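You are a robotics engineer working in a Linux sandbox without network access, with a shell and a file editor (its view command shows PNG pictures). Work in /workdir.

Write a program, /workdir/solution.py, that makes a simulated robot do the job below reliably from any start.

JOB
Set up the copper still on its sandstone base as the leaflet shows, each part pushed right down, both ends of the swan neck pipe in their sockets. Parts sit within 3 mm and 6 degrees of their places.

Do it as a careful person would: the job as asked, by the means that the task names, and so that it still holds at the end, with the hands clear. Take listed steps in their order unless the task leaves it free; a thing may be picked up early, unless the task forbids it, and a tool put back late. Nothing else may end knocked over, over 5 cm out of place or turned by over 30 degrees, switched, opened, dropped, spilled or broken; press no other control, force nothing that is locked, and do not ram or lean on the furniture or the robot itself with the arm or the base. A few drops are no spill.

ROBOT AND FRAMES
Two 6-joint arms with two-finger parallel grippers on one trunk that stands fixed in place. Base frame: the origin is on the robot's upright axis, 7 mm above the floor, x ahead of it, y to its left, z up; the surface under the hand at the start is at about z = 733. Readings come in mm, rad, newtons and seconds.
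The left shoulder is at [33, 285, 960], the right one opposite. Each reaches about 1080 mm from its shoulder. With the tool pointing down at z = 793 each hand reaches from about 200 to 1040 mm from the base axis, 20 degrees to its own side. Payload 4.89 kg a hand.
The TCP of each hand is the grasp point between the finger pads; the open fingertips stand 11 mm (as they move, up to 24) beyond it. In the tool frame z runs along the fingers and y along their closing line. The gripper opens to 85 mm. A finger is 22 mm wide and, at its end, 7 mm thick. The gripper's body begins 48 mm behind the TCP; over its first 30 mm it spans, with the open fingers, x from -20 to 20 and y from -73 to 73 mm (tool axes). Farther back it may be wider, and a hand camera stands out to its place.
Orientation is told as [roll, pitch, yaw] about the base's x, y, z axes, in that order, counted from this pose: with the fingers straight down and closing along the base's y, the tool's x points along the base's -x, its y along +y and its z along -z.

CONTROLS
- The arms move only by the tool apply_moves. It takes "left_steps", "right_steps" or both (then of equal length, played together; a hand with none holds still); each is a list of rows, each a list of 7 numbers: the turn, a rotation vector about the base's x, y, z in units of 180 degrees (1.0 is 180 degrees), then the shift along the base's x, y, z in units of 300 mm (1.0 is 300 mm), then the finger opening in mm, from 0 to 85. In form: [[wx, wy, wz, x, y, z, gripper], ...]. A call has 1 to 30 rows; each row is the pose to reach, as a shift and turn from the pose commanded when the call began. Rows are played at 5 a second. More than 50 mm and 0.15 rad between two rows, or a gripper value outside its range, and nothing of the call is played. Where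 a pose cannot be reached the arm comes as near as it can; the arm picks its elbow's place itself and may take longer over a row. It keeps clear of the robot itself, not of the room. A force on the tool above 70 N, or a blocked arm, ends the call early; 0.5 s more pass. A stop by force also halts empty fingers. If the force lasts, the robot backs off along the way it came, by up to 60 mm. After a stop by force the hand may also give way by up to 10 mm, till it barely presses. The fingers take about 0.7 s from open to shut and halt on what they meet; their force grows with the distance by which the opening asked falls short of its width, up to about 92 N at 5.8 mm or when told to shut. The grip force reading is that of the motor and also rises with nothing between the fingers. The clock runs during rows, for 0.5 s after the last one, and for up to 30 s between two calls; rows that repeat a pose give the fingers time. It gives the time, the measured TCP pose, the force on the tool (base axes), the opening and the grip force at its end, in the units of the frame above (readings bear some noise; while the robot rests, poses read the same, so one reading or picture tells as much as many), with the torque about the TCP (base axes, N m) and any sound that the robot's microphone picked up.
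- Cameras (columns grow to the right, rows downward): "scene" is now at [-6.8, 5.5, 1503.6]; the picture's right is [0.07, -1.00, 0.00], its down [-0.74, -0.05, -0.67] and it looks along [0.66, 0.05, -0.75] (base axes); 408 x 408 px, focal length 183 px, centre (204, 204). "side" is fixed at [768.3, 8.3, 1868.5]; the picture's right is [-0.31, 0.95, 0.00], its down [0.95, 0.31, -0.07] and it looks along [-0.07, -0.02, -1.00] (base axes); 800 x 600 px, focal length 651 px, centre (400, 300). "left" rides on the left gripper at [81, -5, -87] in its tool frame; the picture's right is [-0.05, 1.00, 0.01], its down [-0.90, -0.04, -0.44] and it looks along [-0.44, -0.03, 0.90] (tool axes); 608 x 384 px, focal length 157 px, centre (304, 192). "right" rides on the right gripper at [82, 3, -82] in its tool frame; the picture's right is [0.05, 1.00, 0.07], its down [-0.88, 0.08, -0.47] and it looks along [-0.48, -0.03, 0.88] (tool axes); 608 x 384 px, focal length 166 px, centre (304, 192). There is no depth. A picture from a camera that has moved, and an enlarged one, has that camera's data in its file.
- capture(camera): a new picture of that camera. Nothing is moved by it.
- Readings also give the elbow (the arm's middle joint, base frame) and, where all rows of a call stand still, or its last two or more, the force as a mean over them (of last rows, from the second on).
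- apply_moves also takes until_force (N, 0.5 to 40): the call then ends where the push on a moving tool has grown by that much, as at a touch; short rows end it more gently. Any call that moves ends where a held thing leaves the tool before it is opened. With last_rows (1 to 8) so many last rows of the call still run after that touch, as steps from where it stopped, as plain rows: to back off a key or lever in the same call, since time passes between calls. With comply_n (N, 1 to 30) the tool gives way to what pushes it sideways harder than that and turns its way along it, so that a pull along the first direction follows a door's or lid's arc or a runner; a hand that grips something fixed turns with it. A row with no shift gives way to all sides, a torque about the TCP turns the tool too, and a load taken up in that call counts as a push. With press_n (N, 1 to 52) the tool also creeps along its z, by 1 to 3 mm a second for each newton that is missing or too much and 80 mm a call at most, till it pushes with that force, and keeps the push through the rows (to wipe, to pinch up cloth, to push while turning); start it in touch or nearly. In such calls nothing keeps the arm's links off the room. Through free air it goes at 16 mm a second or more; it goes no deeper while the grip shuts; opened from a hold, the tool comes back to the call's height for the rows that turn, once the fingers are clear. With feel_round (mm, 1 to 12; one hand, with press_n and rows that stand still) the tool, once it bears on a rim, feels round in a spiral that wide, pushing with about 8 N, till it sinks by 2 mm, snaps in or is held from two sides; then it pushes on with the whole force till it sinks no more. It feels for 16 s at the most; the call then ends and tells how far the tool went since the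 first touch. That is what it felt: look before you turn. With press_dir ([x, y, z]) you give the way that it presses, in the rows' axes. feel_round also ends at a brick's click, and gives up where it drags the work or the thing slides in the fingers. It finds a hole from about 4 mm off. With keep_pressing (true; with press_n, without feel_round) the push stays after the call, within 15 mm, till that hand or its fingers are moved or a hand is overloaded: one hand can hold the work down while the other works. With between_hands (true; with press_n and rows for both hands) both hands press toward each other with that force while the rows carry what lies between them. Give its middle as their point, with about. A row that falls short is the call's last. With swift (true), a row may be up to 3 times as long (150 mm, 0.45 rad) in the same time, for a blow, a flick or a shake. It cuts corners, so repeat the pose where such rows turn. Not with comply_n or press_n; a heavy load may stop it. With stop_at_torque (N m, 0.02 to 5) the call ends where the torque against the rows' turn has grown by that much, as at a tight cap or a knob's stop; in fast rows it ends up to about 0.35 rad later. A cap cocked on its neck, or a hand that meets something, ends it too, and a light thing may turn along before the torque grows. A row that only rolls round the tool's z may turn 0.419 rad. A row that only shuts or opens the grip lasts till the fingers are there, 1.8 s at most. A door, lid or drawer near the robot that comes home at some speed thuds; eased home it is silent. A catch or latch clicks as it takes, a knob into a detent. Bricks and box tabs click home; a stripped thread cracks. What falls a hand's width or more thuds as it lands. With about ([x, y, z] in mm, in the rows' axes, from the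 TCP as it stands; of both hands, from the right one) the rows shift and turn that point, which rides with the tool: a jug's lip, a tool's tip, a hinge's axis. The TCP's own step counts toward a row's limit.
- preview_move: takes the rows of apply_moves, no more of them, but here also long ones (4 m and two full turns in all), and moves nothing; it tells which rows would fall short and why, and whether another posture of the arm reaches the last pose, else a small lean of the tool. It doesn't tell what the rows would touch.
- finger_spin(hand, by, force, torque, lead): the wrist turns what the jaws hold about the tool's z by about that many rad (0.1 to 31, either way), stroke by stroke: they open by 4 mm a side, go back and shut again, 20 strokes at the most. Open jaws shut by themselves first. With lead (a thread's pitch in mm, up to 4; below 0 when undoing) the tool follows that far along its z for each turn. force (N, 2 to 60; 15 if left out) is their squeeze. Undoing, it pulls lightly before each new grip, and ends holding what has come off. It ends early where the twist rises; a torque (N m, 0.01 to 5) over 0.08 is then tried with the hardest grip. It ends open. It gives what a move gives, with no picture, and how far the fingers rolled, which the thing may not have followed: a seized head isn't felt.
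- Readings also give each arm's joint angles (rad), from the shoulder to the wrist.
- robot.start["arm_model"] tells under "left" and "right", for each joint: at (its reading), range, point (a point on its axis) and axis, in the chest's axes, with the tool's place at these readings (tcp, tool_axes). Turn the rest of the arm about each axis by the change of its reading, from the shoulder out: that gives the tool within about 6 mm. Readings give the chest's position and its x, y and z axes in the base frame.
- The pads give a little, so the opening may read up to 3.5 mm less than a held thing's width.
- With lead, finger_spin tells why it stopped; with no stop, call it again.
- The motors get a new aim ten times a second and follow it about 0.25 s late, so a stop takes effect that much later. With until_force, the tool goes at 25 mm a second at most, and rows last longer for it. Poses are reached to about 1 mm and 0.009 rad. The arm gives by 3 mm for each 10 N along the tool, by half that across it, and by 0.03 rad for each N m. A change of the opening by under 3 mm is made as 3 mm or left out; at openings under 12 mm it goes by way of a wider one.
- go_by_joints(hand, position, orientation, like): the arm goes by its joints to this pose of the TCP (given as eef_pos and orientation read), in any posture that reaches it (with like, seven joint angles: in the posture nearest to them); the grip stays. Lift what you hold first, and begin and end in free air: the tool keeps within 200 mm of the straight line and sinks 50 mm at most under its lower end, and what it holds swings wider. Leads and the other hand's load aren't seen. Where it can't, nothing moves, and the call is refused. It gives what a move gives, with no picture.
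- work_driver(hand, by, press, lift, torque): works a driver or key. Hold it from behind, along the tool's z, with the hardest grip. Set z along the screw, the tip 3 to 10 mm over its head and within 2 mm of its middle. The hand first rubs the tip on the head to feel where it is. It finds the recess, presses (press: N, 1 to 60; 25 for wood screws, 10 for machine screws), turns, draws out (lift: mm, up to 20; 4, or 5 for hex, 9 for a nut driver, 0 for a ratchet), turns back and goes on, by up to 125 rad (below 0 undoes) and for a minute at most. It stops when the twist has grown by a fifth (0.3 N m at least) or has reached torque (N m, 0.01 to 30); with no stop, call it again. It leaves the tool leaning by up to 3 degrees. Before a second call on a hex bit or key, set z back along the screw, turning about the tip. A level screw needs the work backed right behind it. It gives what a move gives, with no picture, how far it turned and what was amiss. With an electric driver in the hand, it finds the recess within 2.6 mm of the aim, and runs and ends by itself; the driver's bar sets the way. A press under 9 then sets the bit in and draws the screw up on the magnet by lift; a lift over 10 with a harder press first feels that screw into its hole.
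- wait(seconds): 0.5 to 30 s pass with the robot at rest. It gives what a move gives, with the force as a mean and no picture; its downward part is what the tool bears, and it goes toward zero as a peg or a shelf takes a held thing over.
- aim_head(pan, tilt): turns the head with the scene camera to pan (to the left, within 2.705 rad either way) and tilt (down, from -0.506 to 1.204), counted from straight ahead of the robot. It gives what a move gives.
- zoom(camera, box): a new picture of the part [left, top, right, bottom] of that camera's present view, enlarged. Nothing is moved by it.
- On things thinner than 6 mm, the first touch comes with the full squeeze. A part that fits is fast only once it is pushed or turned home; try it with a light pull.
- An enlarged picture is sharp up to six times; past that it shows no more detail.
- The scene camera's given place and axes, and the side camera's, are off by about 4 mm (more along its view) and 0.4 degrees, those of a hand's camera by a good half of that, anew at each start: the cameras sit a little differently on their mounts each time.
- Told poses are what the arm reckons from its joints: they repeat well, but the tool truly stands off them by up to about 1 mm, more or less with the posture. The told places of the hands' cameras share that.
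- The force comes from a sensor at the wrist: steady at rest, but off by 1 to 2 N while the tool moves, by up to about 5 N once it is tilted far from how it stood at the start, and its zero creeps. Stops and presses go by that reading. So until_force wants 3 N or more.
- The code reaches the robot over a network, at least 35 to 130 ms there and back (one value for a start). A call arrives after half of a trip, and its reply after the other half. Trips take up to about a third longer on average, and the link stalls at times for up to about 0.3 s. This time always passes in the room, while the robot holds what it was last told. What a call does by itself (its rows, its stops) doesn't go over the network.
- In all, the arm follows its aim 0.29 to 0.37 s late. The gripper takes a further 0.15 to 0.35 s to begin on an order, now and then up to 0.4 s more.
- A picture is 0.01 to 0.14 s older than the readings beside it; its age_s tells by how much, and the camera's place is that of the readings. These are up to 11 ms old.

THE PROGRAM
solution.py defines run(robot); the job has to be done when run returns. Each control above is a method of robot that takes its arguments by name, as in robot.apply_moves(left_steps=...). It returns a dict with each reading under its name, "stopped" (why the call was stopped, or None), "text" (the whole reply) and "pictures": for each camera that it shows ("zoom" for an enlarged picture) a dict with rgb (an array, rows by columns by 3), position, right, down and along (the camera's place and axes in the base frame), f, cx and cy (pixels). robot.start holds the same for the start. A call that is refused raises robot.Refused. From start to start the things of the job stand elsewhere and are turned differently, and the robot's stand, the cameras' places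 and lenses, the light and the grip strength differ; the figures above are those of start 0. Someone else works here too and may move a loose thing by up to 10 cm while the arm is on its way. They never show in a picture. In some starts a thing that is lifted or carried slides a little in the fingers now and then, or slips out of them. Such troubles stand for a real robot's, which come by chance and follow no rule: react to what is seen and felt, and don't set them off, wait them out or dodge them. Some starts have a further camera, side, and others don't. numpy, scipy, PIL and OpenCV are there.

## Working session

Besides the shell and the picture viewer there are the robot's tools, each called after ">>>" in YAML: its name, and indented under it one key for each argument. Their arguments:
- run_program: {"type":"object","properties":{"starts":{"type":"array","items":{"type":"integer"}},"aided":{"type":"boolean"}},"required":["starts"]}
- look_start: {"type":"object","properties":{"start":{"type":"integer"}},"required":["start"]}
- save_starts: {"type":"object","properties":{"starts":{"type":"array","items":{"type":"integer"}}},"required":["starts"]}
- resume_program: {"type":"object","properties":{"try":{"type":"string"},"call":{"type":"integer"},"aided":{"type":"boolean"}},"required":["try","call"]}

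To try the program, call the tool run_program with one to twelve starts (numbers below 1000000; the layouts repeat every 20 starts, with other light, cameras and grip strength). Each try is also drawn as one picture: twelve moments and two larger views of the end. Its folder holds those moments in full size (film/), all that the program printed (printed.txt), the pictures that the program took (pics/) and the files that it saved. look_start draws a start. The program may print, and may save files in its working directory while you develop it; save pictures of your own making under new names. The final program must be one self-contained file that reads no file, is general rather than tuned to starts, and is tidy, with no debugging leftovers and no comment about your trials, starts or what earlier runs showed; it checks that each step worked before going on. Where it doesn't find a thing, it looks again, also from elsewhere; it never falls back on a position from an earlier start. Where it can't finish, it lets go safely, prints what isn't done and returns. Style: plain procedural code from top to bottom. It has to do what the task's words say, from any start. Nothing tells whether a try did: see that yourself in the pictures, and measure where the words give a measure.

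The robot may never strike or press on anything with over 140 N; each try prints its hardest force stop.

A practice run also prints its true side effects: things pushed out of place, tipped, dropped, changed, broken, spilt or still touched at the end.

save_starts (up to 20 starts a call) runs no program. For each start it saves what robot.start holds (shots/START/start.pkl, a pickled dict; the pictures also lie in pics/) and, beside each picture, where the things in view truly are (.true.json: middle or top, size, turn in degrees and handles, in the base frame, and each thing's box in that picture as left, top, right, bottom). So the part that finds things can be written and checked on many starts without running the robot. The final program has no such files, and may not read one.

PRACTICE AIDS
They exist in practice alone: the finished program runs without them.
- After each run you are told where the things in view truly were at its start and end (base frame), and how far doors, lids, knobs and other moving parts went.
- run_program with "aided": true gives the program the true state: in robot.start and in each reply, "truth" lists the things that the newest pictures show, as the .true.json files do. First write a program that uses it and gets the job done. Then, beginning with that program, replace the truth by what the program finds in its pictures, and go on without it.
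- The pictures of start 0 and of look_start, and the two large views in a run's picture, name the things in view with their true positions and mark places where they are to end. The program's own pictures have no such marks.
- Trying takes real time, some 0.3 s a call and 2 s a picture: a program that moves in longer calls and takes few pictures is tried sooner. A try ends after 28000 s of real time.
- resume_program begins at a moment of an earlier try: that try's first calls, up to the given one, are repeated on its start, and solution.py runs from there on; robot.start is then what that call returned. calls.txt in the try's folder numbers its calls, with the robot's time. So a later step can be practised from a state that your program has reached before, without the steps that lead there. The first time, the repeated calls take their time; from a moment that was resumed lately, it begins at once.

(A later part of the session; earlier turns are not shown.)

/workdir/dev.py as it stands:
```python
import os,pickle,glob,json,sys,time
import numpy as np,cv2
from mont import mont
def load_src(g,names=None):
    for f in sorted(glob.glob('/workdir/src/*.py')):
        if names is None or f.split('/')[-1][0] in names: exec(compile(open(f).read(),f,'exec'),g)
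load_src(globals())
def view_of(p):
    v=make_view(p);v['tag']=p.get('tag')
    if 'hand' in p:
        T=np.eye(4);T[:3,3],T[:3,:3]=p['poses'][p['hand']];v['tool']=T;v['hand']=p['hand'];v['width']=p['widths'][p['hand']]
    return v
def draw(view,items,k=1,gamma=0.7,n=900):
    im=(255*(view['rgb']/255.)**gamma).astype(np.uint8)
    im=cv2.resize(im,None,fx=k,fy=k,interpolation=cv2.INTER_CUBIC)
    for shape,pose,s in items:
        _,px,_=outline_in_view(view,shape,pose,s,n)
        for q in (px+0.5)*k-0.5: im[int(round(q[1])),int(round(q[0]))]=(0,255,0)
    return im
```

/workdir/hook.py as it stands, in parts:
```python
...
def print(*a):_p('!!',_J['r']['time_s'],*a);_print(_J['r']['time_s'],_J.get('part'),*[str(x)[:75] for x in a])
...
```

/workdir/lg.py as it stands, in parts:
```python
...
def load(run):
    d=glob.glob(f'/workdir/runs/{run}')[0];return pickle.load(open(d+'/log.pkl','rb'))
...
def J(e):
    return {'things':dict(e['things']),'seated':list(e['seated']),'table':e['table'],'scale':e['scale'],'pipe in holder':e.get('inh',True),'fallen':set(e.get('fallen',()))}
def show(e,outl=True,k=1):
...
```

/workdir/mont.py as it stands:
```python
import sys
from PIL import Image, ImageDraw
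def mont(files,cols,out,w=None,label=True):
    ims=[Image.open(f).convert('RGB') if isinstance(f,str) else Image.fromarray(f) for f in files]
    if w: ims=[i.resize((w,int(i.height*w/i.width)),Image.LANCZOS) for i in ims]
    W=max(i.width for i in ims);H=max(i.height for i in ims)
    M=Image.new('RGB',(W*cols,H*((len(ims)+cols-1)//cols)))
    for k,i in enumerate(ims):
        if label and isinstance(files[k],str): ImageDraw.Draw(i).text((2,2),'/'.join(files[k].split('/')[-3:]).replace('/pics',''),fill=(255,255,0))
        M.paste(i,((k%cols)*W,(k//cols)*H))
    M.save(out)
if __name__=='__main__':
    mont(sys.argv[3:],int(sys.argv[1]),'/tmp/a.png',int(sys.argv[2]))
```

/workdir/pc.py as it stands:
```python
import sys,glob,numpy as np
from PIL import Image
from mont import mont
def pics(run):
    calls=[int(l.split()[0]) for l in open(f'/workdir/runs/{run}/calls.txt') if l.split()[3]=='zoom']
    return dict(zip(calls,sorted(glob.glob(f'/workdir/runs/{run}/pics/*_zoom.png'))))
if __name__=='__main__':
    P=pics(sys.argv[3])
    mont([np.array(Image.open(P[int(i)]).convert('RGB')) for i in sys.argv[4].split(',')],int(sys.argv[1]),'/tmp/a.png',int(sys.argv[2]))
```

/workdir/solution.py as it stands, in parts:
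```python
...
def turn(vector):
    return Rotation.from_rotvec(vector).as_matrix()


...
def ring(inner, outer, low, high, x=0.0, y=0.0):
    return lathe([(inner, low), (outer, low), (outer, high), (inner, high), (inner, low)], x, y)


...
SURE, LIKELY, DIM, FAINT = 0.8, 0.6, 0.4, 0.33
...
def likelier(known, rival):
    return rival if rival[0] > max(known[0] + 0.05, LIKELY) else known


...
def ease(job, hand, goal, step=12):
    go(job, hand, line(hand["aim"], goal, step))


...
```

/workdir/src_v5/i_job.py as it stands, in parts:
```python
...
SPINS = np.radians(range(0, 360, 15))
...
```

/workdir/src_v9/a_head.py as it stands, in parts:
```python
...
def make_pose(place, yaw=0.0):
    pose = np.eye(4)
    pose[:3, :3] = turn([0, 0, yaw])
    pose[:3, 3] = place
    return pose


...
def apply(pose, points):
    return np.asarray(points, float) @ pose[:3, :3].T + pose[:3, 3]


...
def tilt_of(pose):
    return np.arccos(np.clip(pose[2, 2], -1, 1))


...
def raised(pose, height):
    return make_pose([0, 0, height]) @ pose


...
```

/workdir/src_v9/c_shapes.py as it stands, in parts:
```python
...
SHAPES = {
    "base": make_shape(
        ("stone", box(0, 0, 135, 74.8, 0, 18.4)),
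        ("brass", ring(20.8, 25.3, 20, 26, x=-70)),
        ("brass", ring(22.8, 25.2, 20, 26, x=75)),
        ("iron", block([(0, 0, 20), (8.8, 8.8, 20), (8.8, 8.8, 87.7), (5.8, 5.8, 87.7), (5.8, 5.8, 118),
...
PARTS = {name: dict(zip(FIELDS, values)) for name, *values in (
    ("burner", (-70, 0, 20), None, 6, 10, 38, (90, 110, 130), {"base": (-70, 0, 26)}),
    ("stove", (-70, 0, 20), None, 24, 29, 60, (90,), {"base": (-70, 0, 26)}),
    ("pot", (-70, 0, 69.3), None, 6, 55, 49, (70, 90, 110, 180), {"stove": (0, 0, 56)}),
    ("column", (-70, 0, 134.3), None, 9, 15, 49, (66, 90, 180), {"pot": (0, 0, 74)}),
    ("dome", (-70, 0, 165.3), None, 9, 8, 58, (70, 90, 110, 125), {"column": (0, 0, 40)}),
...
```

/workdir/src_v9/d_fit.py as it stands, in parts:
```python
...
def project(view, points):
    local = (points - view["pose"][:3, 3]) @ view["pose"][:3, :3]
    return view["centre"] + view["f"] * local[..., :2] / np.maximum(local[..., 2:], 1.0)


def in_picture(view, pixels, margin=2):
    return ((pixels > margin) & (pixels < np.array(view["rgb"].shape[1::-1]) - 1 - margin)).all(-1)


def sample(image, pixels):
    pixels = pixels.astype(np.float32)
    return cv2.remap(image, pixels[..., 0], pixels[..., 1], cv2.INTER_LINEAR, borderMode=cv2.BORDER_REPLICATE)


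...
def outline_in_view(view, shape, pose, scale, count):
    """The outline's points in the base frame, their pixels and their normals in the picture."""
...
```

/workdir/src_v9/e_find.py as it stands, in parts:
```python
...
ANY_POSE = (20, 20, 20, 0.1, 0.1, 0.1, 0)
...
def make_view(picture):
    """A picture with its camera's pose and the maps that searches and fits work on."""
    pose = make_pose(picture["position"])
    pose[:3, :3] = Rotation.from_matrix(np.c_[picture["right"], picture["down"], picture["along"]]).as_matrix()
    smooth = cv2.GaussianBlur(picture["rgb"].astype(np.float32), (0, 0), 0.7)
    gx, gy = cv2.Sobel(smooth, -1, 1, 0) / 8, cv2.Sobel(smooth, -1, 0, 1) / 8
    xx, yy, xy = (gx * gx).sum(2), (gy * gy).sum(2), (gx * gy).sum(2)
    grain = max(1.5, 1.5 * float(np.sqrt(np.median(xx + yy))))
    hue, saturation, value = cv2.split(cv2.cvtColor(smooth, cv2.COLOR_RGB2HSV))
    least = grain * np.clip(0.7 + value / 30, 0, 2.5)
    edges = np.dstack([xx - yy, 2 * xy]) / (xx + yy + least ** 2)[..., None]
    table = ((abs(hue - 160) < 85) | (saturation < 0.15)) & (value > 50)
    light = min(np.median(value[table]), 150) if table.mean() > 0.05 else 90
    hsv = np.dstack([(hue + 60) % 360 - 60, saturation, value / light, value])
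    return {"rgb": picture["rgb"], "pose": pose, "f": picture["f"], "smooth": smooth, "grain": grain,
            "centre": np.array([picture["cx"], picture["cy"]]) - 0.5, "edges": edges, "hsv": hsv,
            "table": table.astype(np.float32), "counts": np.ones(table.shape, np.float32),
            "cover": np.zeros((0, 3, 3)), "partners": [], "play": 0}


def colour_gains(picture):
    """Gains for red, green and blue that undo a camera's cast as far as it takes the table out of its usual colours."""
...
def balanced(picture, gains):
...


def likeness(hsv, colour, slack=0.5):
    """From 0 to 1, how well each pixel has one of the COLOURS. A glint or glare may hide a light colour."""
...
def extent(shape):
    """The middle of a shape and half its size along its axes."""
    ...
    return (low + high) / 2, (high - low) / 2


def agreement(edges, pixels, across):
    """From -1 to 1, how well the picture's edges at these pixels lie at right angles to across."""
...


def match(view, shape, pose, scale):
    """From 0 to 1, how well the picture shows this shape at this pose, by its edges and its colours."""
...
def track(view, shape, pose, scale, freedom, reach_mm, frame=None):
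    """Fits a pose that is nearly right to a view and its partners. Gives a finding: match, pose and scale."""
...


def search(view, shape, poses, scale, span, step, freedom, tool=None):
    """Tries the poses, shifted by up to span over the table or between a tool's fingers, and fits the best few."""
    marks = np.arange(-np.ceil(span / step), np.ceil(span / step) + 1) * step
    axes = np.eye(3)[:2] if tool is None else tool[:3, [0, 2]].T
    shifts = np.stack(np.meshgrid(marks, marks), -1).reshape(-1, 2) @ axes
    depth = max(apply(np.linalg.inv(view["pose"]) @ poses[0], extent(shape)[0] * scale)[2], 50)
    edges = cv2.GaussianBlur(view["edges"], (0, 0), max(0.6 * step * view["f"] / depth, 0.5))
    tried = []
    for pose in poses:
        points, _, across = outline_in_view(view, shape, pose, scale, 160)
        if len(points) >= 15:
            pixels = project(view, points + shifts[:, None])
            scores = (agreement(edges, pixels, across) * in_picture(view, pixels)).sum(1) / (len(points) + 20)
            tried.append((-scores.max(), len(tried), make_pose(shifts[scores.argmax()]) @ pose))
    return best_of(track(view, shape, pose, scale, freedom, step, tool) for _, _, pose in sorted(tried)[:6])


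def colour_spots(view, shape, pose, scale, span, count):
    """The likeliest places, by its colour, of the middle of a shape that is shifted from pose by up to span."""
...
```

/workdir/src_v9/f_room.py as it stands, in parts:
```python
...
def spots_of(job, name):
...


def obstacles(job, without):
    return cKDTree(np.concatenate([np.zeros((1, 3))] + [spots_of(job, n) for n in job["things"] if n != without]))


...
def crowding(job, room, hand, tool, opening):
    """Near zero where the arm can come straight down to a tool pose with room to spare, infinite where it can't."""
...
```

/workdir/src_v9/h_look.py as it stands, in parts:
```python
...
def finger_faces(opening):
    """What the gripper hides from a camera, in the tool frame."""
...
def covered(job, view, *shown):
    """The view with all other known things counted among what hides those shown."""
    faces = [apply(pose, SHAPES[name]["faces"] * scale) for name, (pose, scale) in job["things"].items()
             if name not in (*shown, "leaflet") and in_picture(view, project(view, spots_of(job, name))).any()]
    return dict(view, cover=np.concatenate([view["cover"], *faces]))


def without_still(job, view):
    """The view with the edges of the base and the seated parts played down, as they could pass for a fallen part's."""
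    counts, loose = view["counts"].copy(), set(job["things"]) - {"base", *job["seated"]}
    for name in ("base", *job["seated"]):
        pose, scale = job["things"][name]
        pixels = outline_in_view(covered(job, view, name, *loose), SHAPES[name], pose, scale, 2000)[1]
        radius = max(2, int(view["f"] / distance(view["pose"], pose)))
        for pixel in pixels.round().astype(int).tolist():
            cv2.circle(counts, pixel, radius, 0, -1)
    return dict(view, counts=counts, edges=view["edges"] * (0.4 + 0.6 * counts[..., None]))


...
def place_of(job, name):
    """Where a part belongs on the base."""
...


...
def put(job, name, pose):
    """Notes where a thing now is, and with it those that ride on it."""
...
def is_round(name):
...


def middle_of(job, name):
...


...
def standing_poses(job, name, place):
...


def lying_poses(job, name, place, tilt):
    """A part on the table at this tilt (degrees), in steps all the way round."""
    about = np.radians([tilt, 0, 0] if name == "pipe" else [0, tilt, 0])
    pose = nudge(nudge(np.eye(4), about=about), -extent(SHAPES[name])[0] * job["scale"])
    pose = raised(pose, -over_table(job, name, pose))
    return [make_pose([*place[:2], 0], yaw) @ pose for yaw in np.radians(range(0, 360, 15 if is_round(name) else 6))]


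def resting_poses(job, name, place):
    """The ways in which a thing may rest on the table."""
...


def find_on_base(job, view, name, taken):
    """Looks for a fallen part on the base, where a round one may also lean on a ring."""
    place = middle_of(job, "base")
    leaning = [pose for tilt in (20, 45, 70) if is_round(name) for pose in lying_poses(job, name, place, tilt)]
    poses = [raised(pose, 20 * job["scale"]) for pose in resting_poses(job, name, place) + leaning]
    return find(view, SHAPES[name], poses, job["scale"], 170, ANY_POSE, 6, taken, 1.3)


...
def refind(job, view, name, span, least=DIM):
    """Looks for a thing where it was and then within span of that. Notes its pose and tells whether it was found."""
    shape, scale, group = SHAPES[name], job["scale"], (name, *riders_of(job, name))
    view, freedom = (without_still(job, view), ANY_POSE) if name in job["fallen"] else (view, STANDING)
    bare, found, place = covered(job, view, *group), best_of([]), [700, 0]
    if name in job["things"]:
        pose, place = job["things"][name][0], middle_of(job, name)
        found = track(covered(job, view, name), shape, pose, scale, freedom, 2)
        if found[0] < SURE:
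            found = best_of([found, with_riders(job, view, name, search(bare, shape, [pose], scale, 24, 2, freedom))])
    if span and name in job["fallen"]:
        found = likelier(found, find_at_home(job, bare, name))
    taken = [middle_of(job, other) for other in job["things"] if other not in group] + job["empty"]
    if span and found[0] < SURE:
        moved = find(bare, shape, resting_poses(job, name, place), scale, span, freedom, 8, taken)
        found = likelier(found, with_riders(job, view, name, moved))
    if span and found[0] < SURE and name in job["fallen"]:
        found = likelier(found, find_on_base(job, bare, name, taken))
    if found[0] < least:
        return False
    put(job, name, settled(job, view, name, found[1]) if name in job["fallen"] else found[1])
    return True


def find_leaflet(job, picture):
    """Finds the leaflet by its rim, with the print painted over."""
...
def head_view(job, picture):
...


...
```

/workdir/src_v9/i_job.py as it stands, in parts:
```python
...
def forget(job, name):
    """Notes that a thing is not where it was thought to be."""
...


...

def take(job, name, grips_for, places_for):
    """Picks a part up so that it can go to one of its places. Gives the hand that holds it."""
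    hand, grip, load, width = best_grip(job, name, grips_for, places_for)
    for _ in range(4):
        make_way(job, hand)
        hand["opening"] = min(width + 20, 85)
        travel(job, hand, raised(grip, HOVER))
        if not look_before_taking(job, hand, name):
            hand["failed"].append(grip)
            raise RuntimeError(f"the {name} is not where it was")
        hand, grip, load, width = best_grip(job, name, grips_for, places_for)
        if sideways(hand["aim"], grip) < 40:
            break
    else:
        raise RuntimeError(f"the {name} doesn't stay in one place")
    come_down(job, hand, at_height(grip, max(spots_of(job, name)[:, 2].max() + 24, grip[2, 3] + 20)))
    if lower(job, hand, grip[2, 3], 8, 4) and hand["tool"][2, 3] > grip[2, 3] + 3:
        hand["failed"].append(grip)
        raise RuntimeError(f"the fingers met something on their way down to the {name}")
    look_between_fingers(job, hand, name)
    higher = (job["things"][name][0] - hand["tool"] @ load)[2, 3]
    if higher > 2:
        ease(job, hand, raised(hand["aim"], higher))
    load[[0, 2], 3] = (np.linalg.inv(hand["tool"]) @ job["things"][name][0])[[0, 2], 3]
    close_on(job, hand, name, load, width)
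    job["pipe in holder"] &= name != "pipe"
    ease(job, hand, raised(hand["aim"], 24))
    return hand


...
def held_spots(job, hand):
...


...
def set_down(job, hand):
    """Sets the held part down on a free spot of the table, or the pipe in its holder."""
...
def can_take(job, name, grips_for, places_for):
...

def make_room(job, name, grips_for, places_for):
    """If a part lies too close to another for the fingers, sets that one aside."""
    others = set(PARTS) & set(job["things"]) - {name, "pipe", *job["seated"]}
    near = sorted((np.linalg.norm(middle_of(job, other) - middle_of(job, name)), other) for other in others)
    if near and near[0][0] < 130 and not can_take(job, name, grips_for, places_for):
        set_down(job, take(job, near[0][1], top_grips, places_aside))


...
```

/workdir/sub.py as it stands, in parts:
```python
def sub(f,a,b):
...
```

View /tmp/a.png

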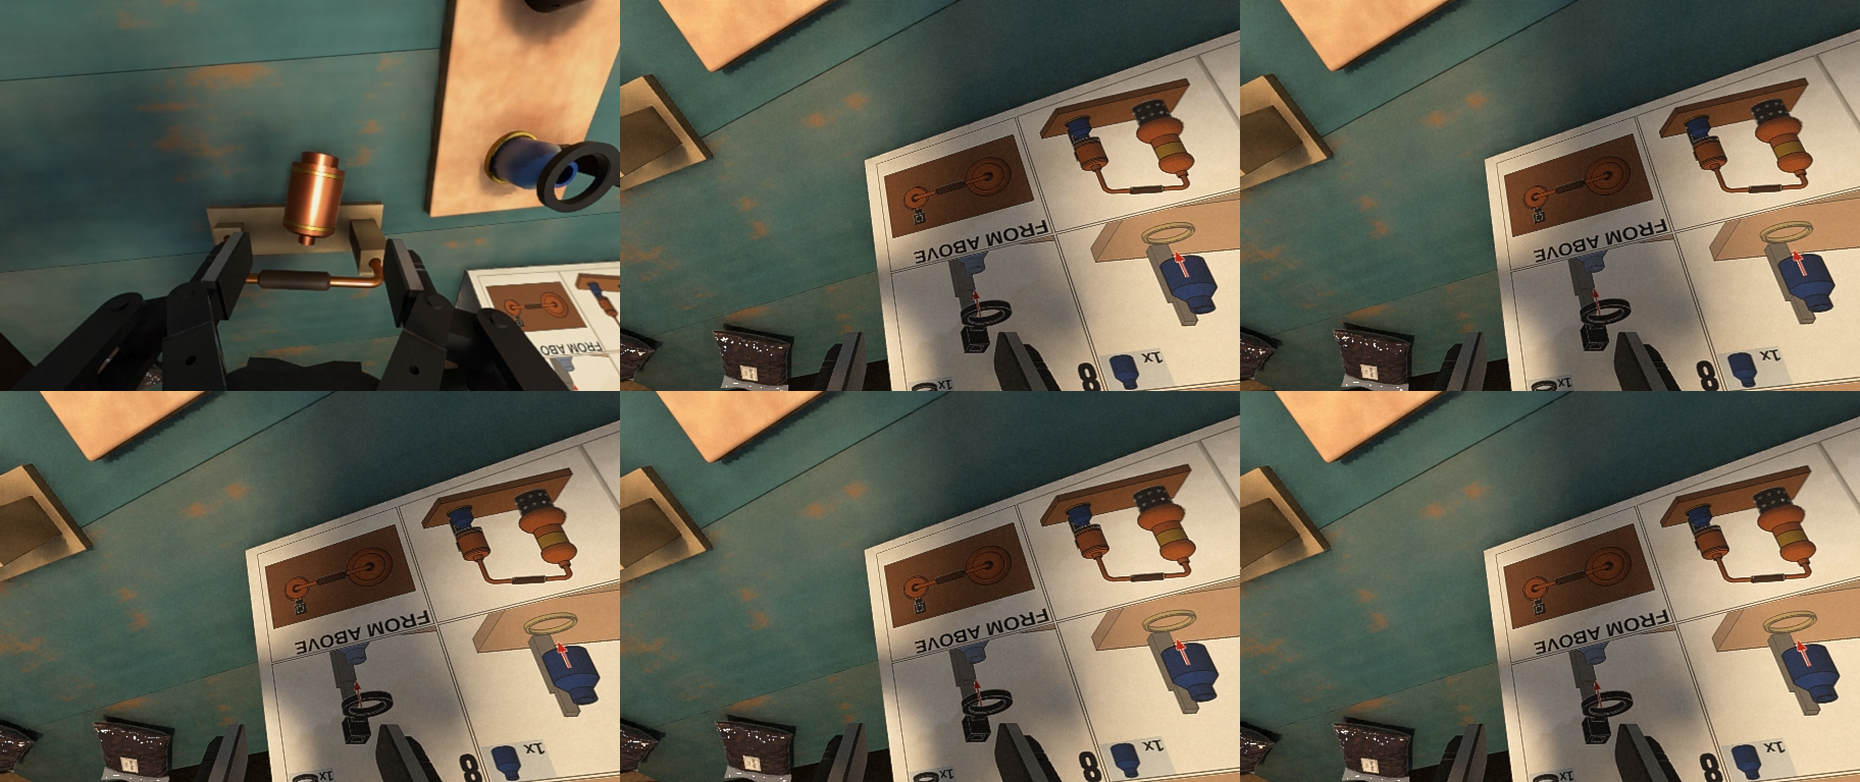

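```bash
cd /workdir; cat > t36.py <<'E'
from lg import *
from pc import pics
from PIL import Image
P=pics('055_start224')
def pv(i):
    j=json.load(open(P[i].replace('.png','.json')));j['rgb']=np.array(Image.open(P[i]).convert('RGB'));return j
s=.94;tb=793-59*s
def mk():
    job={'things':{},'seated':set(),'fallen':{'cooler'},'table':tb,'scale':s,'pipe in holder':True,'empty':[],'leeway':0}
    job['things']['base']=(make_pose([674,2,tb],np.radians(-5)),s)
    for n in list(PARTS)[:7]:job['things'][n]=(place_of(job,n),s);job['seated'].add(n)
    put(job,'holder',make_pose([786,-217,tb],np.radians(-99)))
    return job
if __name__=='__main__':
    p=pv(206);print([k for k in p]);v=make_view(p);job=mk()
    print(refind(job,v,'holder',0),job['things']['holder'][0][:3,3],refind(job,v,'base',0))
    S=SHAPES['cooler'];b=covered(job,without_still(job,v),'cooler')
    for tilt,h in((90,0),(80,0),(70,0),(60,0),(90,12),(70,20),(90,20)):
        f=search(b,S,[raised(q,h) for q in lying_poses(job,'cooler',[747,-194],tilt)],s,30,2.5,ANY_POSE);print(tilt,h,'%.2f'%f[0],apply(f[1],extent(S)[0]*s),np.degrees(tilt_of(f[1])))
    print(colour_spots(b,S,resting_poses(job,'cooler',[747,-194])[0],s,150,8))
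    for t in(0,70,90):
        job=mk();job['things']['cooler']=(lying_poses(job,'cooler',[747,-194],t)[0],s)
        print(t,refind(job,v,'cooler',150),middle_of(job,'cooler'),np.degrees(tilt_of(job['things']['cooler'][0])))
    f=search(b,S,lying_poses(job,'cooler',[747,-194],70),s,30,2.5,ANY_POSE)
    mont([draw(b,[(S,f[1],s)],2)[200:600,400:900],cv2.resize(np.dstack([likeness(v['hsv'],'copper')*255]*3).astype(np.uint8),None,fx=2,fy=2)[200:600,400:900]],2,'/tmp/a.png',600)
E
python3 t36.py; sed -n 186,204p runs/055_start224/calls.txt | tr '\n' ';'
```

```text
['position', 'right', 'down', 'along', 'f', 'cx', 'cy', 'age_s', 'rgb']
True [ 784.54 -217.6   737.54] True
90 0 0.60 [ 773.71 -166.27  760.09] 86.89176909963732
80 0 0.85 [ 747.9  -193.76  763.11] 74.10409102089285
70 0 0.53 [ 761.22 -172.06  768.3 ] 70.38348633355693
60 0 0.44 [ 754.33 -172.02  777.08] 57.35922047464773
90 12 0.53 [ 764.67 -169.99  771.98] 95.3925141999117
70 20 0.54 [ 776.39 -167.13  792.87] 70.90529947398996
90 20 0.64 [ 776.64 -169.84  772.83] 87.40060567255031
[[ 723.45 -185.94  778.43]]
0 False [ 747.   -194.    778.43] 0.0
70 False [ 747.   -194.    771.18] 70.0
90 True [ 741.39 -200.06  762.2 ] 89.59074951991516
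186 296.3 s apply_moves;187 296.4 s zoom;188 298.6 s apply_moves;189 299.9 s apply_moves;190 301.9 s apply_moves;191 303.2 s apply_moves;192 307.8 s apply_moves;193 307.8 s zoom;194 308.0 s zoom;195 309.9 s apply_moves;196 309.9 s zoom;197 310.1 s zoom;198 314.5 s apply_moves;199 314.6 s zoom;200 314.6 s zoom;201 314.7 s zoom;202 314.7 s zoom;203 314.8 s zoom;204 314.8 s zoom;
```

View /tmp/a.png

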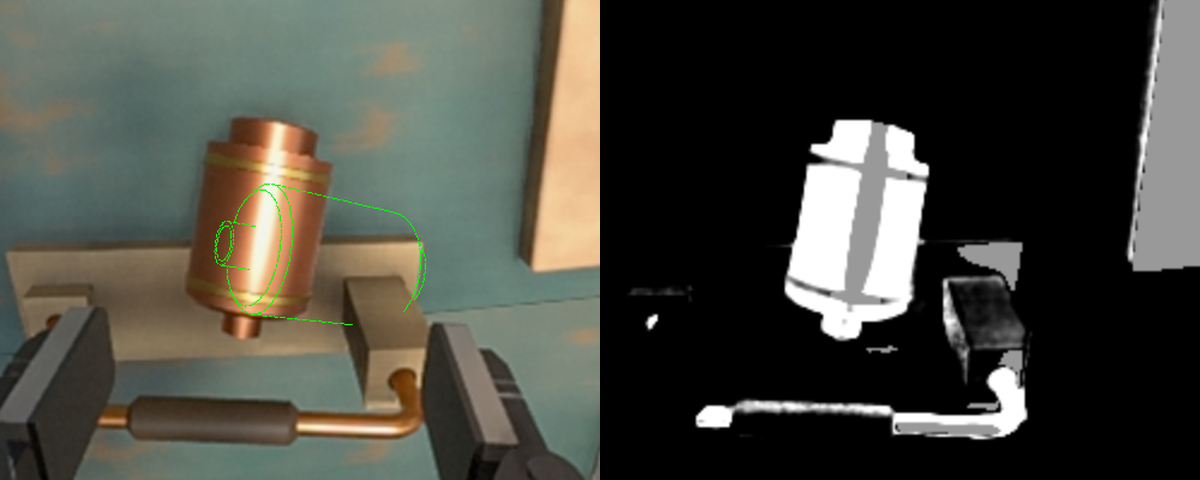

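```bash
cd /workdir; cp solution.py solution_v9_final.py; grep -n "spots" src/b_mesh.py; python3 - <<'E'
from sub import *
sub('h_look.py','''    """The view with the edges of the base and the seated parts played down, as they could pass for a fallen part's."""
    counts, loose = view["counts"].copy(), set(job["things"]) - {"base", *job["seated"]}
    for name in ("base", *job["seated"]):
''','''    """The view with what could pass for a fallen part played down: the still, the holder and the leaflet's print."""
    counts, loose = view["counts"].copy(), set(job["things"]) - {"base", "holder", *job["seated"]}
    if "leaflet" in job["things"]:
        view = dict(view, cover=np.r_[view["cover"], faces_of(job, "leaflet")])
    for name in set(job["things"]) - loose:
''')
sub('h_look.py','''    faces = [apply(pose, SHAPES[name]["faces"] * scale) for name, (pose, scale) in job["things"].items()
''','''    faces = [faces_of(job, name) for name in job["things"]
''')
sub('f_room.py','''def obstacles(job, without):''','''def faces_of(job, name):
    pose, scale = job["things"][name]
    return apply(pose, SHAPES[name]["faces"] * scale)


def obstacles(job, without):''')
sub('h_look.py','''def find_on_base(job, view, name, taken):
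    """Looks for a fallen part on the base, where a round one may also lean on a ring."""
    place = middle_of(job, "base")
    leaning = [pose for tilt in (20, 45, 70) if is_round(name) for pose in lying_poses(job, name, place, tilt)]
    poses = [raised(pose, 20 * job["scale"]) for pose in resting_poses(job, name, place) + leaning]
''','''def find_on_top(job, view, name, prop, height, taken):
    """Looks for a fallen part at this height on another thing, where a round one may also lean."""
    place = middle_of(job, prop)
    leaning = [pose for tilt in (20, 45, 70, 110) if is_round(name) for pose in lying_poses(job, name, place, tilt)]
    poses = [raised(pose, height * job["scale"]) for pose in resting_poses(job, name, place) + leaning]
''')
sub('h_look.py','''    if span and found[0] < SURE and name in job["fallen"]:
        found = likelier(found, find_on_base(job, bare, name, taken))
''','''    for prop, height in (("base", 20), ("holder", 5)):
        if span and found[0] < SURE and name in job["fallen"] and prop in job["things"]:
            found = likelier(found, find_on_top(job, bare, name, prop, height, taken))
''')
sub('i_job.py','''def take(job, name, grips_for, places_for):''','''def lift_out(job, hand):
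    """Lifts the part just taken. One that lay on its side is first drawn out from under whatever is over it."""
    room, start = obstacles(job, hand["holds"]), raised(hand["aim"], 8)
    swept = held_spots(job, hand)[::3, None] + np.outer(range(8, 150, 6), [0, 0, 1])
    shifts = [np.zeros(3)] + [turn([0, 0, yaw]) @ [30, 0, 0] for yaw in SPINS[::2]]
    clear = [shift for shift in shifts if room.query(swept + shift, distance_upper_bound=5)[0].min() > 4]
    if clear and clear[0].any() and tilt_of(job["things"][hand["holds"]][0]) > 0.8:
        tools = [make_pose(shift) @ start for shift in clear]
        ease(job, hand, min(tools, key=lambda tool: crowding(job, room, hand, tool, hand["width"])), 8)
    ease(job, hand, raised(hand["aim"], 24))


def take(job, name, grips_for, places_for):''')
sub('i_job.py','''    ease(job, hand, raised(hand["aim"], 24))
    return hand
''','''    lift_out(job, hand)
    return hand
''')
sub('i_job.py','''    """If a part lies too close to another for the fingers, sets that one aside."""
    others = set(PARTS) & set(job["things"]) - {name, "pipe", *job["seated"]}
    near = sorted((np.linalg.norm(middle_of(job, other) - middle_of(job, name)), other) for other in others)
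    if near and near[0][0] < 130 and not can_take(job, name, grips_for, places_for):
        set_down(job, take(job, near[0][1], top_grips, places_aside))
''','''    """If the fingers can't get at a part, sets its neighbour aside or, as a last resort, doubts that it is there."""
    if can_take(job, name, grips_for, places_for):
        return
    others = set(PARTS) & set(job["things"]) - {name, "pipe", *job["seated"]}
    near = sorted((np.linalg.norm(middle_of(job, other) - middle_of(job, name)), other) for other in others)
    if near and near[0][0] < 130:
        set_down(job, take(job, near[0][1], top_grips, places_aside))
    elif job["leeway"]:
        forget(job, name)
        raise RuntimeError(f"no hand can take the {name} from where it seems to be")
''')
E
cat > t37.py <<'E'
from t36 import *
tiles=[pv(i) for i in range(199,205)]
pic=dict(tiles[0],rgb=np.vstack([np.hstack([t['rgb'] for t in tiles[k:k+3]]) for k in(0,3)]))
job=mk();job['head']=make_view(pic);find_leaflet(job,pic);print('leaflet',job['things']['leaflet'][0][:3,3],job['things']['leaflet'][1]);lf=job['things']['leaflet']
hv=head_view(job,pic)
def rep(job,v,span,tag):
    t=time.time();r=refind(job,v,'cooler',span);print(tag,r,*((middle_of(job,'cooler'),np.degrees(tilt_of(job['things']['cooler'][0]))) if r else ()),'%.0fs'%(time.time()-t))
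rep(job,hv,750,'head');rep(job,make_view(pv(206)),150,'hand')
for t in(0,70,90):
    job=mk();job['things']['leaflet']=lf;job['things']['cooler']=(lying_poses(job,'cooler',[747,-194],t)[6],s);rep(job,make_view(pv(206)),150,t)
job=mk();job['things']['leaflet']=lf;job['empty']=[np.array([747,-194,769])];rep(job,hv,750,'head, true place barred')
job=mk();job['things']['leaflet']=lf;rep(job,make_view(pv(224)),750,'leaflet view')
E
python3 t37.py
```

```text
65:            "spots": scatter(faces, areas, int(min(areas.sum() / 14, 5000)))[0]}
leaflet [1061.62  176.13  737.54] 1.054105425148089
head True [ 746.33 -195.03  769.74] 73.72389974108727 21s
hand True [ 746.57 -193.84  769.65] 73.86512402238866 1s
0 False 11s
70 False 11s
90 False 11s
head, true place barred True [912.22  13.78 780.33] 37.15575227952866 21s
leaflet view False 3s
```

```bash
cd /workdir; cat >> t37.py <<'E'
job=mk();job['things']['leaflet']=lf;job['empty']=[np.array([747,-194,769])];refind(job,hv,'cooler',750);S=SHAPES['cooler']
ims=[draw(hv,[(S,*job['things']['cooler']),(SHAPES['leaflet'],*lf)])[100:500,350:950]]
print(match(covered(job,without_still(job,hv),'cooler'),S,*job['things']['cooler']))
for i in(215,217,224):
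    v=make_view(pv(i));rep(job,v,150,'false one, hand');print(match(covered(job,without_still(job,v),'cooler'),S,*job['things']['cooler']))
ims.append(draw(v,[(S,*job['things']['cooler']),(SHAPES['leaflet'],*lf)]))
job=mk();job['things']['leaflet']=lf;v=make_view(pv(206));b=covered(job,without_still(job,v),'cooler')
f=find_on_top(job,b,'cooler','holder',5,[]);print(f[0]);ims.append(draw(b,[(S,f[1],s),(SHAPES['holder'],*job['things']['holder'])]))
ims.append(np.dstack([np.linalg.norm(b['edges'],axis=2)*255]*3).astype(np.uint8))
mont(ims,2,'/tmp/a.png',800)
E
python3 t37.py | tail -8
```

```text
0.5423425632004797
false one, hand False 2s
0.11720794986751587
false one, hand True [931.22   6.04 779.95] 39.03404778802276 2s
0.41143594198792205
false one, hand True [931.54   6.26 779.92] 39.16209313308841 3s
0.4274105403696035
0.320147195253949
```

View /tmp/a.png

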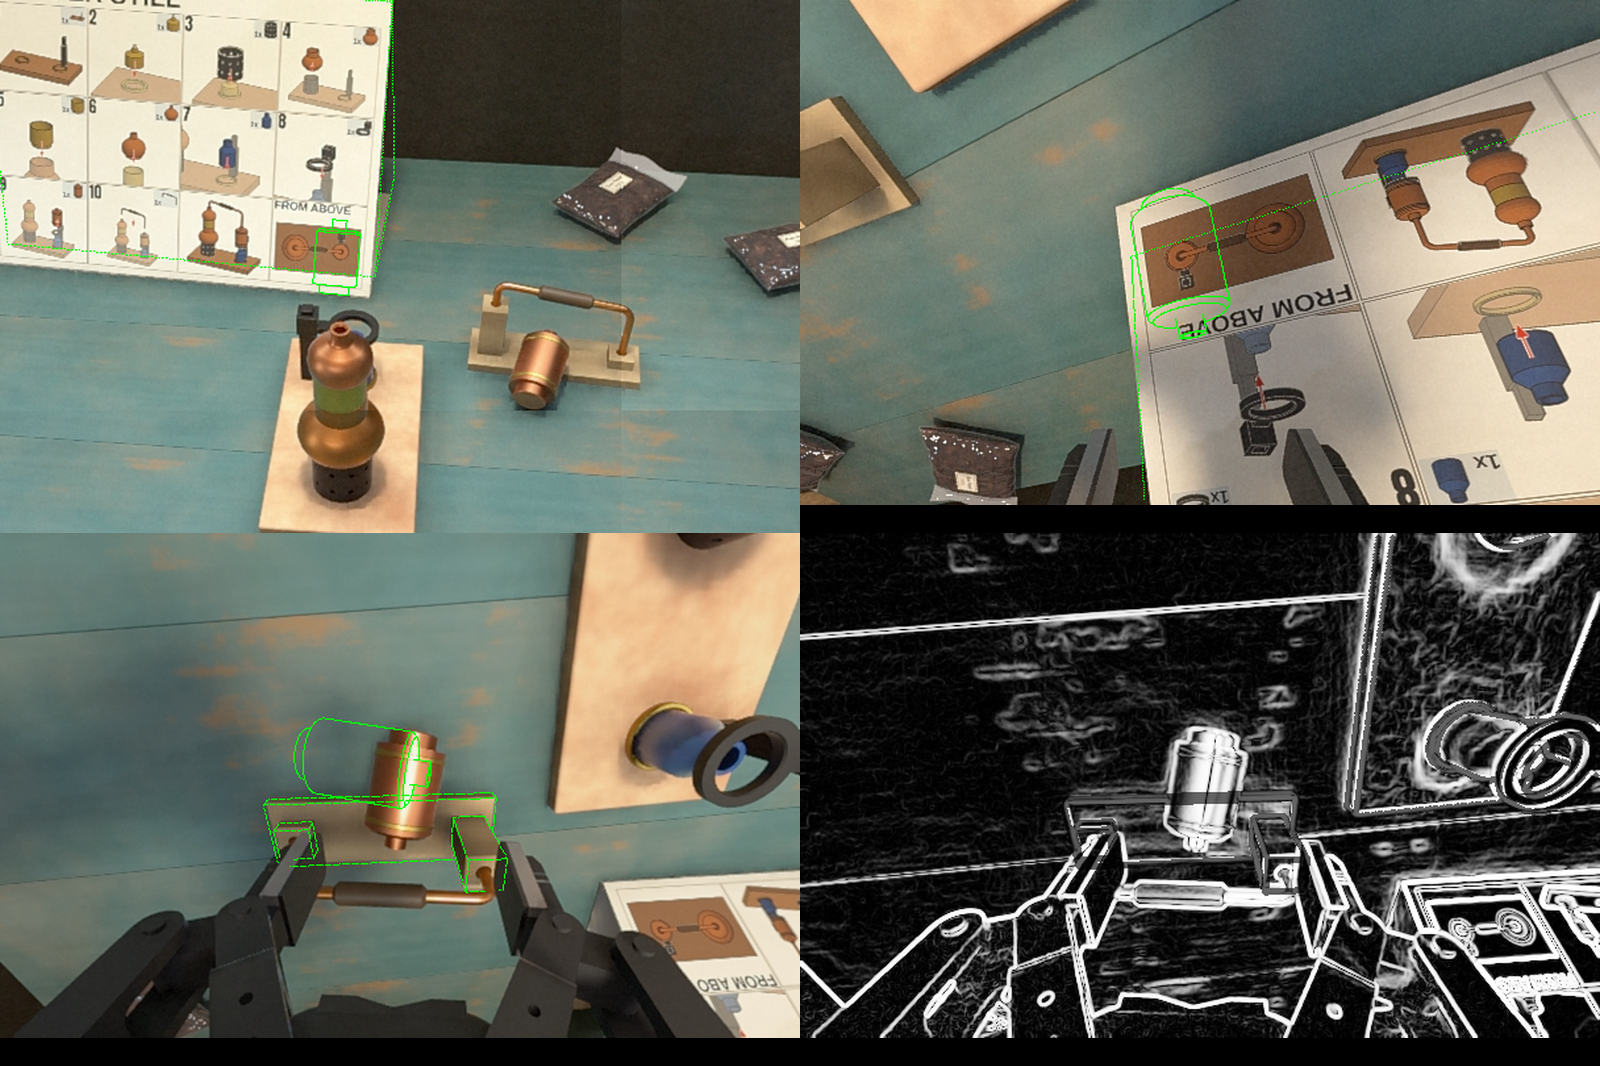

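```bash
cd /workdir; cp src_v9/f_room.py src/; python3 - <<'E'
from sub import *
sub('h_look.py','''    if "leaflet" in job["things"]:
        view = dict(view, cover=np.r_[view["cover"], faces_of(job, "leaflet")])
''','''    paper = project(view, spots_of(job, "leaflet") if "leaflet" in job["things"] else np.zeros((0, 3)))
    if in_picture(view, paper).any():
        cv2.fillConvexPoly(counts, cv2.convexHull(paper[in_picture(view, paper, -50)].astype(np.int32)), 0)
''')
sub('h_look.py','''    faces = [faces_of(job, name) for name in job["things"]
''','''    faces = [apply(pose, SHAPES[name]["faces"] * scale) for name, (pose, scale) in job["things"].items()
''')
sub('h_look.py','range(0, 360, 15 if is_round(name) else 6)','range(0, 360, 9 if is_round(name) else 6)')
E
python3 t37.py 2>&1| head -8; grep -n "lying_poses" src/*.py
```

```text
leaflet [1061.62  176.13  737.54] 1.054105425148089
head True [ 746.3  -195.07  769.72] 73.73927773990258 28s
hand True [ 746.57 -193.83  769.66] 73.86649735275489 1s
0 False 17s
70 False 17s
90 True [ 771.25 -168.34  763.59] 86.9604484294191 17s
head, true place barred True [579.07   3.45 789.25] 112.8110112607508 27s
leaflet view True [934.38  11.95 763.68] 86.81091034358113 6s
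src/h_look.py:157:def lying_poses(job, name, place, tilt):
src/h_look.py:168:    lying = [pose for tilt in tilts for pose in lying_poses(job, name, place, tilt)]
src/h_look.py:175:    leaning = [pose for tilt in (20, 45, 70, 110) if is_round(name) for pose in lying_poses(job, name, place, tilt)]
src/i_job.py:44:    places = [(abs(tilt) / 2, pose) for tilt in tilts for pose in lying_poses(job, name, spot, tilt)]
src/i_job.py:48:        places += [(70 + 30 * pose[0, 2], pose) for pose in lying_poses(job, name, spot, lying)]
```

```bash
cd /workdir; cat > t38.py <<'E'
from t36 import *
job=mk();v=make_view(pv(206));refind(job,v,'holder',0);S=SHAPES['cooler'];b=covered(job,without_still(job,v),'cooler')
true=search(b,S,lying_poses(job,'cooler',[747,-194],74)[:1]+lying_poses(job,'cooler',[747,-194],74)[-3:],s,6,1,ANY_POSE);print('true',true[0],true[1][:3,2],apply(true[1],extent(S)[0]*s))
def coarse(poses,span,step):
    marks = np.arange(-np.ceil(span / step), np.ceil(span / step) + 1) * step
    shifts = np.stack(np.meshgrid(marks, marks), -1).reshape(-1, 2) @ np.eye(3)[:2]
    depth = max(apply(np.linalg.inv(b["pose"]) @ poses[0], extent(S)[0] * s)[2], 50)
    edges = cv2.GaussianBlur(b["edges"], (0, 0), max(0.6 * step * b["f"] / depth, 0.5));T=[]
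    for pose in poses:
        points, _, across = outline_in_view(b, S, pose, s, 160)
        pixels = project(b, points + shifts[:, None])
        sc = (agreement(edges, pixels, across) * in_picture(b, pixels)).sum(1) / (len(points) + 20);T.append((-sc.max(),len(T),make_pose(shifts[sc.argmax()])@pose,len(points)))
    for a,_,p,n in sorted(T)[:8]:
        f=track(b,S,p,s,ANY_POSE,step);print('  %.2f'%-a,n,apply(p,extent(S)[0]*s),p[:3,2],'-> %.2f'%f[0],apply(f[1],extent(S)[0]*s),f[1][:3,2])
coarse([true[1]],0.1,2.5)
poses=[raised(p,5) for t in(90,70) for p in lying_poses(job,'cooler',[786,-217],t)]
sp=colour_spots(b,S,raised(standing_poses(job,'cooler',[786,-217])[0],5),s,170,6);print(sp)
coarse([make_pose((sp[0]-apply(p,extent(S)[0]*s))*[1,1,0])@p for p in poses],53,2.56)
E
python3 t38.py
```

```text
true 0.8528515176390025 [ 0.9  -0.34  0.28] [ 747.93 -193.81  763.09]
  0.33 150 [ 747.93 -193.81  763.09] [ 0.9  -0.34  0.28] -> 0.85 [ 747.93 -193.78  763.11] [ 0.9  -0.34  0.28]
[[ 721.38 -186.79  783.43]]
  0.24 150 [ 718.82 -212.39  776.18] [0.29 0.89 0.34] -> 0.32 [ 720.07 -213.33  773.68] [0.27 0.93 0.25]
  0.23 150 [ 711.14 -209.83  776.18] [0.43 0.84 0.34] -> 0.26 [ 711.57 -210.89  775.5 ] [0.44 0.88 0.21]
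  0.22 149 [ 721.38 -212.39  776.18] [0.15 0.93 0.34] -> 0.31 [ 720.95 -213.42  773.04] [0.22 0.95 0.23]
  0.20 149 [ 775.14 -232.87  776.18] [ 0.93 -0.15  0.34] -> 0.25 [ 775.1  -232.32  776.46] [ 0.93 -0.11  0.36]
  0.19 149 [ 775.14 -232.87  776.18] [0.94 0.   0.34] -> 0.21 [ 773.63 -232.22  777.74] [ 0.95 -0.01  0.32]
  0.19 145 [ 764.9  -166.31  766.98] [-0.59 -0.81  0.  ] -> 0.53 [ 765.99 -165.22  765.92] [-0.59 -0.8  -0.04]
  0.18 150 [ 718.82 -220.07  766.98] [0.31 0.95 0.  ] -> 0.20 [ 719.9  -220.36  767.87] [ 0.3   0.95 -0.09]
  0.18 139 [ 741.86 -191.91  766.98] [ 0.95 -0.31  0.  ] -> 0.57 [ 744.12 -191.98  763.24] [ 0.94 -0.34  0.04]
```

```bash
cd /workdir; python3 - <<'E'
from sub import *
sub('h_look.py','range(0, 360, 9 if is_round(name) else 6)','range(0, 360, 15 if is_round(name) else 6)')
E
cat > t39.py <<'E'
from lg import *
C=[]
for d in sorted(glob.glob('runs/0*')):
    if not os.path.exists(d+'/log.pkl'):continue
    try:L=load(os.path.basename(d))
    except Exception:continue
    if not L or not isinstance(L[0],dict) or 'fallen' not in L[0]:continue
    for i,e in enumerate(L[:-2]):
        n=e.get('part')
        if e['tag']=='look_before_taking' and n in e['fallen'] and is_round(n) and L[i+1]['tag'] in('look_between_fingers','take') and L[i+2].get('holds')==n:
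            T=L[i+2]['things'][n][0]
            if tilt_of(T)<0.3:continue
            C.append((os.path.basename(d),i,n,e,T))
            for k in(1,2):
                if i-k>=0 and L[i-k]['tag']=='head':C.append((os.path.basename(d),i-k,n,L[i-k],T));break
from collections import Counter
print(len(C),Counter((c[2],c[3]['tag'][:4]) for c in C));pickle.dump(C,open('/tmp/fallen.pkl','wb'))
E
python3 t39.py
```

```text
76 Counter({('dome', 'look'): 19, ('column', 'look'): 17, ('dome', 'head'): 9, ('column', 'head'): 9, ('cooler', 'look'): 6, ('flask', 'look'): 3, ('flask', 'head'): 3, ('pot', 'look'): 3, ('cooler', 'head'): 2, ('pot', 'head'): 2, ('burner', 'look'): 2, ('burner', 'head'): 1})
```

```bash
cd /workdir; python3 - <<'E'
from sub import *
sub('e_find.py','''            scores = (agreement(edges, pixels, across) * in_picture(view, pixels)).sum(1) / (len(points) + 20)
''','''            scores = (agreement(edges, pixels, across) * in_picture(view, pixels)).sum(1) / (len(points) + 20)
            if view["solid"]:
                inside = apply(pose, shape["spots"][::len(shape["spots"]) // 40] * scale) + shifts[:, None]
                scores -= view["solid"] * sample(view["table"], project(view, inside)).mean(1)
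''')
sub('e_find.py','"partners": [], "play": 0}','"partners": [], "play": 0, "solid": 0}')
sub('h_look.py','return dict(view, counts=counts, edges=view["edges"] * (0.4 + 0.6 * counts[..., None]))','return dict(view, counts=counts, edges=view["edges"] * (0.4 + 0.6 * counts[..., None]), solid=0.5)')
E
sed -n 40,66p src/b_mesh.py | grep -n -A12 "def scatter"; cat > t40.py <<'E'
import sys,glob
from lg import *
from multiprocessing import Pool
import dev
for f in sorted(glob.glob(f'/workdir/{sys.argv[1]}/*.py')):exec(compile(open(f).read(),f,'exec'),globals())
cv2.setNumThreads(1)
C=pickle.load(open('/tmp/fallen.pkl','rb'))
def one(k):
    r,i,n,e,T=C[k];job=J(e);job['seated']=set(job['seated']);job['empty']=[];job['things'].pop(n,None);P=e['pose']
    pic=dict(rgb=e['rgb'],position=P[:3,3],right=P[:3,0],down=P[:3,1],along=P[:3,2],f=e['f'],cx=e['centre'][0]+.5,cy=e['centre'][1]+.5)
    t=time.process_time()
    if e['tag']=='head':job['head']=make_view(pic);v=head_view(job,pic)
    else:v=dict(make_view(pic),tool=e['tool'],cover=apply(e['tool'],finger_faces(e['width'])))
    ok=refind(job,v,n,750);res='none'
    if ok:
        d=np.linalg.norm(middle_of(job,n)-apply(T,extent(SHAPES[n])[0]*job['scale']));a=np.degrees(np.arccos(np.clip(job['things'][n][0][:3,2]@T[:3,2],-1,1)))
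        res='ok' if d<12 and a<20 else 'near' if d<35 else 'false'
    return k,n,e['tag'][:4],res,time.process_time()-t
R=Pool(2).map(one,range(len(C)),1)
from collections import Counter
print(sys.argv[1],sorted(Counter((r[2],r[3]) for r in R).items()),'cpu %.1f'%np.mean([r[4] for r in R]));print([r[:4] for r in R if r[3]!='ok'])
E
export OMP_NUM_THREADS=1 OPENBLAS_NUM_THREADS=1; python3 t40.py src_v9; python3 t40.py src; python3 t37.py 2>&1 | head -8
```

```text
src_v9 [(('head', 'near'), 6), (('head', 'ok'), 20), (('look', 'near'), 8), (('look', 'none'), 1), (('look', 'ok'), 41)] cpu 4.6
[(8, 'column', 'look', 'near'), (26, 'dome', 'head', 'near'), (28, 'flask', 'look', 'none'), (30, 'column', 'look', 'near'), (33, 'column', 'head', 'near'), (36, 'pot', 'look', 'near'), (37, 'column', 'look', 'near'), (45, 'column', 'head', 'near'), (46, 'column', 'look', 'near'), (50, 'column', 'head', 'near'), (51, 'column', 'look', 'near'), (57, 'column', 'look', 'near'), (62, 'dome', 'head', 'near'), (66, 'flask', 'head', 'near'), (73, 'burner', 'look', 'near')]
src [(('head', 'near'), 3), (('head', 'ok'), 23), (('look', 'near'), 6), (('look', 'none'), 2), (('look', 'ok'), 42)] cpu 5.7
[(8, 'column', 'look', 'near'), (28, 'flask', 'look', 'none'), (30, 'column', 'look', 'none'), (36, 'pot', 'look', 'near'), (37, 'column', 'look', 'near'), (46, 'column', 'look', 'near'), (50, 'column', 'head', 'near'), (57, 'column', 'look', 'near'), (62, 'dome', 'head', 'near'), (66, 'flask', 'head', 'near'), (73, 'burner', 'look', 'near')]
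leaflet [1061.62  176.13  737.54] 1.054105425148089
head True [ 745.01 -196.69  769.14] 75.18423602516613 21s
hand True [ 746.49 -194.04  769.68] 73.89551396987737 1s
0 True [ 748.09 -193.68  764.18] 85.84025167283778 13s
70 True [ 748.09 -193.68  764.18] 85.84025167283778 12s
90 True [ 748.09 -193.68  764.18] 85.84025167283778 12s
head, true place barred True [939.32  14.66 763.27] 92.84541260765624 21s
leaflet view True [933.87  12.7  764.97] 84.17440051112503 4s
```

```bash
cd /workdir; cat > t41.py <<'E'
from lg import *
from pc import pics
from PIL import Image
from multiprocessing import Pool
cv2.setNumThreads(1)
_f=find
def one(run):
    P=pics(run);ids=sorted(P)[:6]
    def pv(i):
        j=json.load(open(P[i].replace('.png','.json')));j['rgb']=np.array(Image.open(P[i]).convert('RGB'));return j
    tiles=[pv(i) for i in ids];pic=dict(tiles[0],rgb=np.vstack([np.hstack([t['rgb'] for t in tiles[k:k+3]]) for k in(0,3)]));pic=balanced(pic,colour_gains(pic))
    sc=[]
    def find(*a,**k):
        r=_f(*a,**k);sc.append(round(r[0],2));return r
    globals()['find']=find
    job={'things':{},'table':740.};find_leaflet(job,pic);lf=job['things'].get('leaflet');print(run,sc,lf and (lf[0][:3,3],round(lf[1],3)))
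    return draw(make_view(pic),[(SHAPES['leaflet'],*lf)] if lf else [],n=4000)[:420,150:1050]
mont(Pool(2).map(one,[f'055_start{i}' for i in range(220,229)]),3,'/tmp/a.png',620)
E
OMP_NUM_THREADS=1 python3 t41.py
```

```text
055_start220 [] (array([1012.11,  268.94,  740.  ]), np.float64(1.04))
055_start221 [] (array([976.13, 260.71, 740.  ]), np.float64(1.008))
055_start226 [] (array([1102.13,  188.67,  740.  ]), np.float64(0.997))
055_start227 [] (array([1066.66,  250.58,  740.  ]), np.float64(1.075))
055_start222 [] (array([977.04, 292.65, 740.  ]), np.float64(1.064))
055_start223 [] (array([1040.23,  232.22,  740.  ]), np.float64(1.062))
055_start224 [] (array([1058.76,  175.5 ,  740.  ]), np.float64(1.05))
055_start225 [] (array([1043.55,  144.59,  740.  ]), np.float64(1.059))
055_start228 [] (array([1075.02,   70.68,  740.  ]), np.float64(1.066))
```

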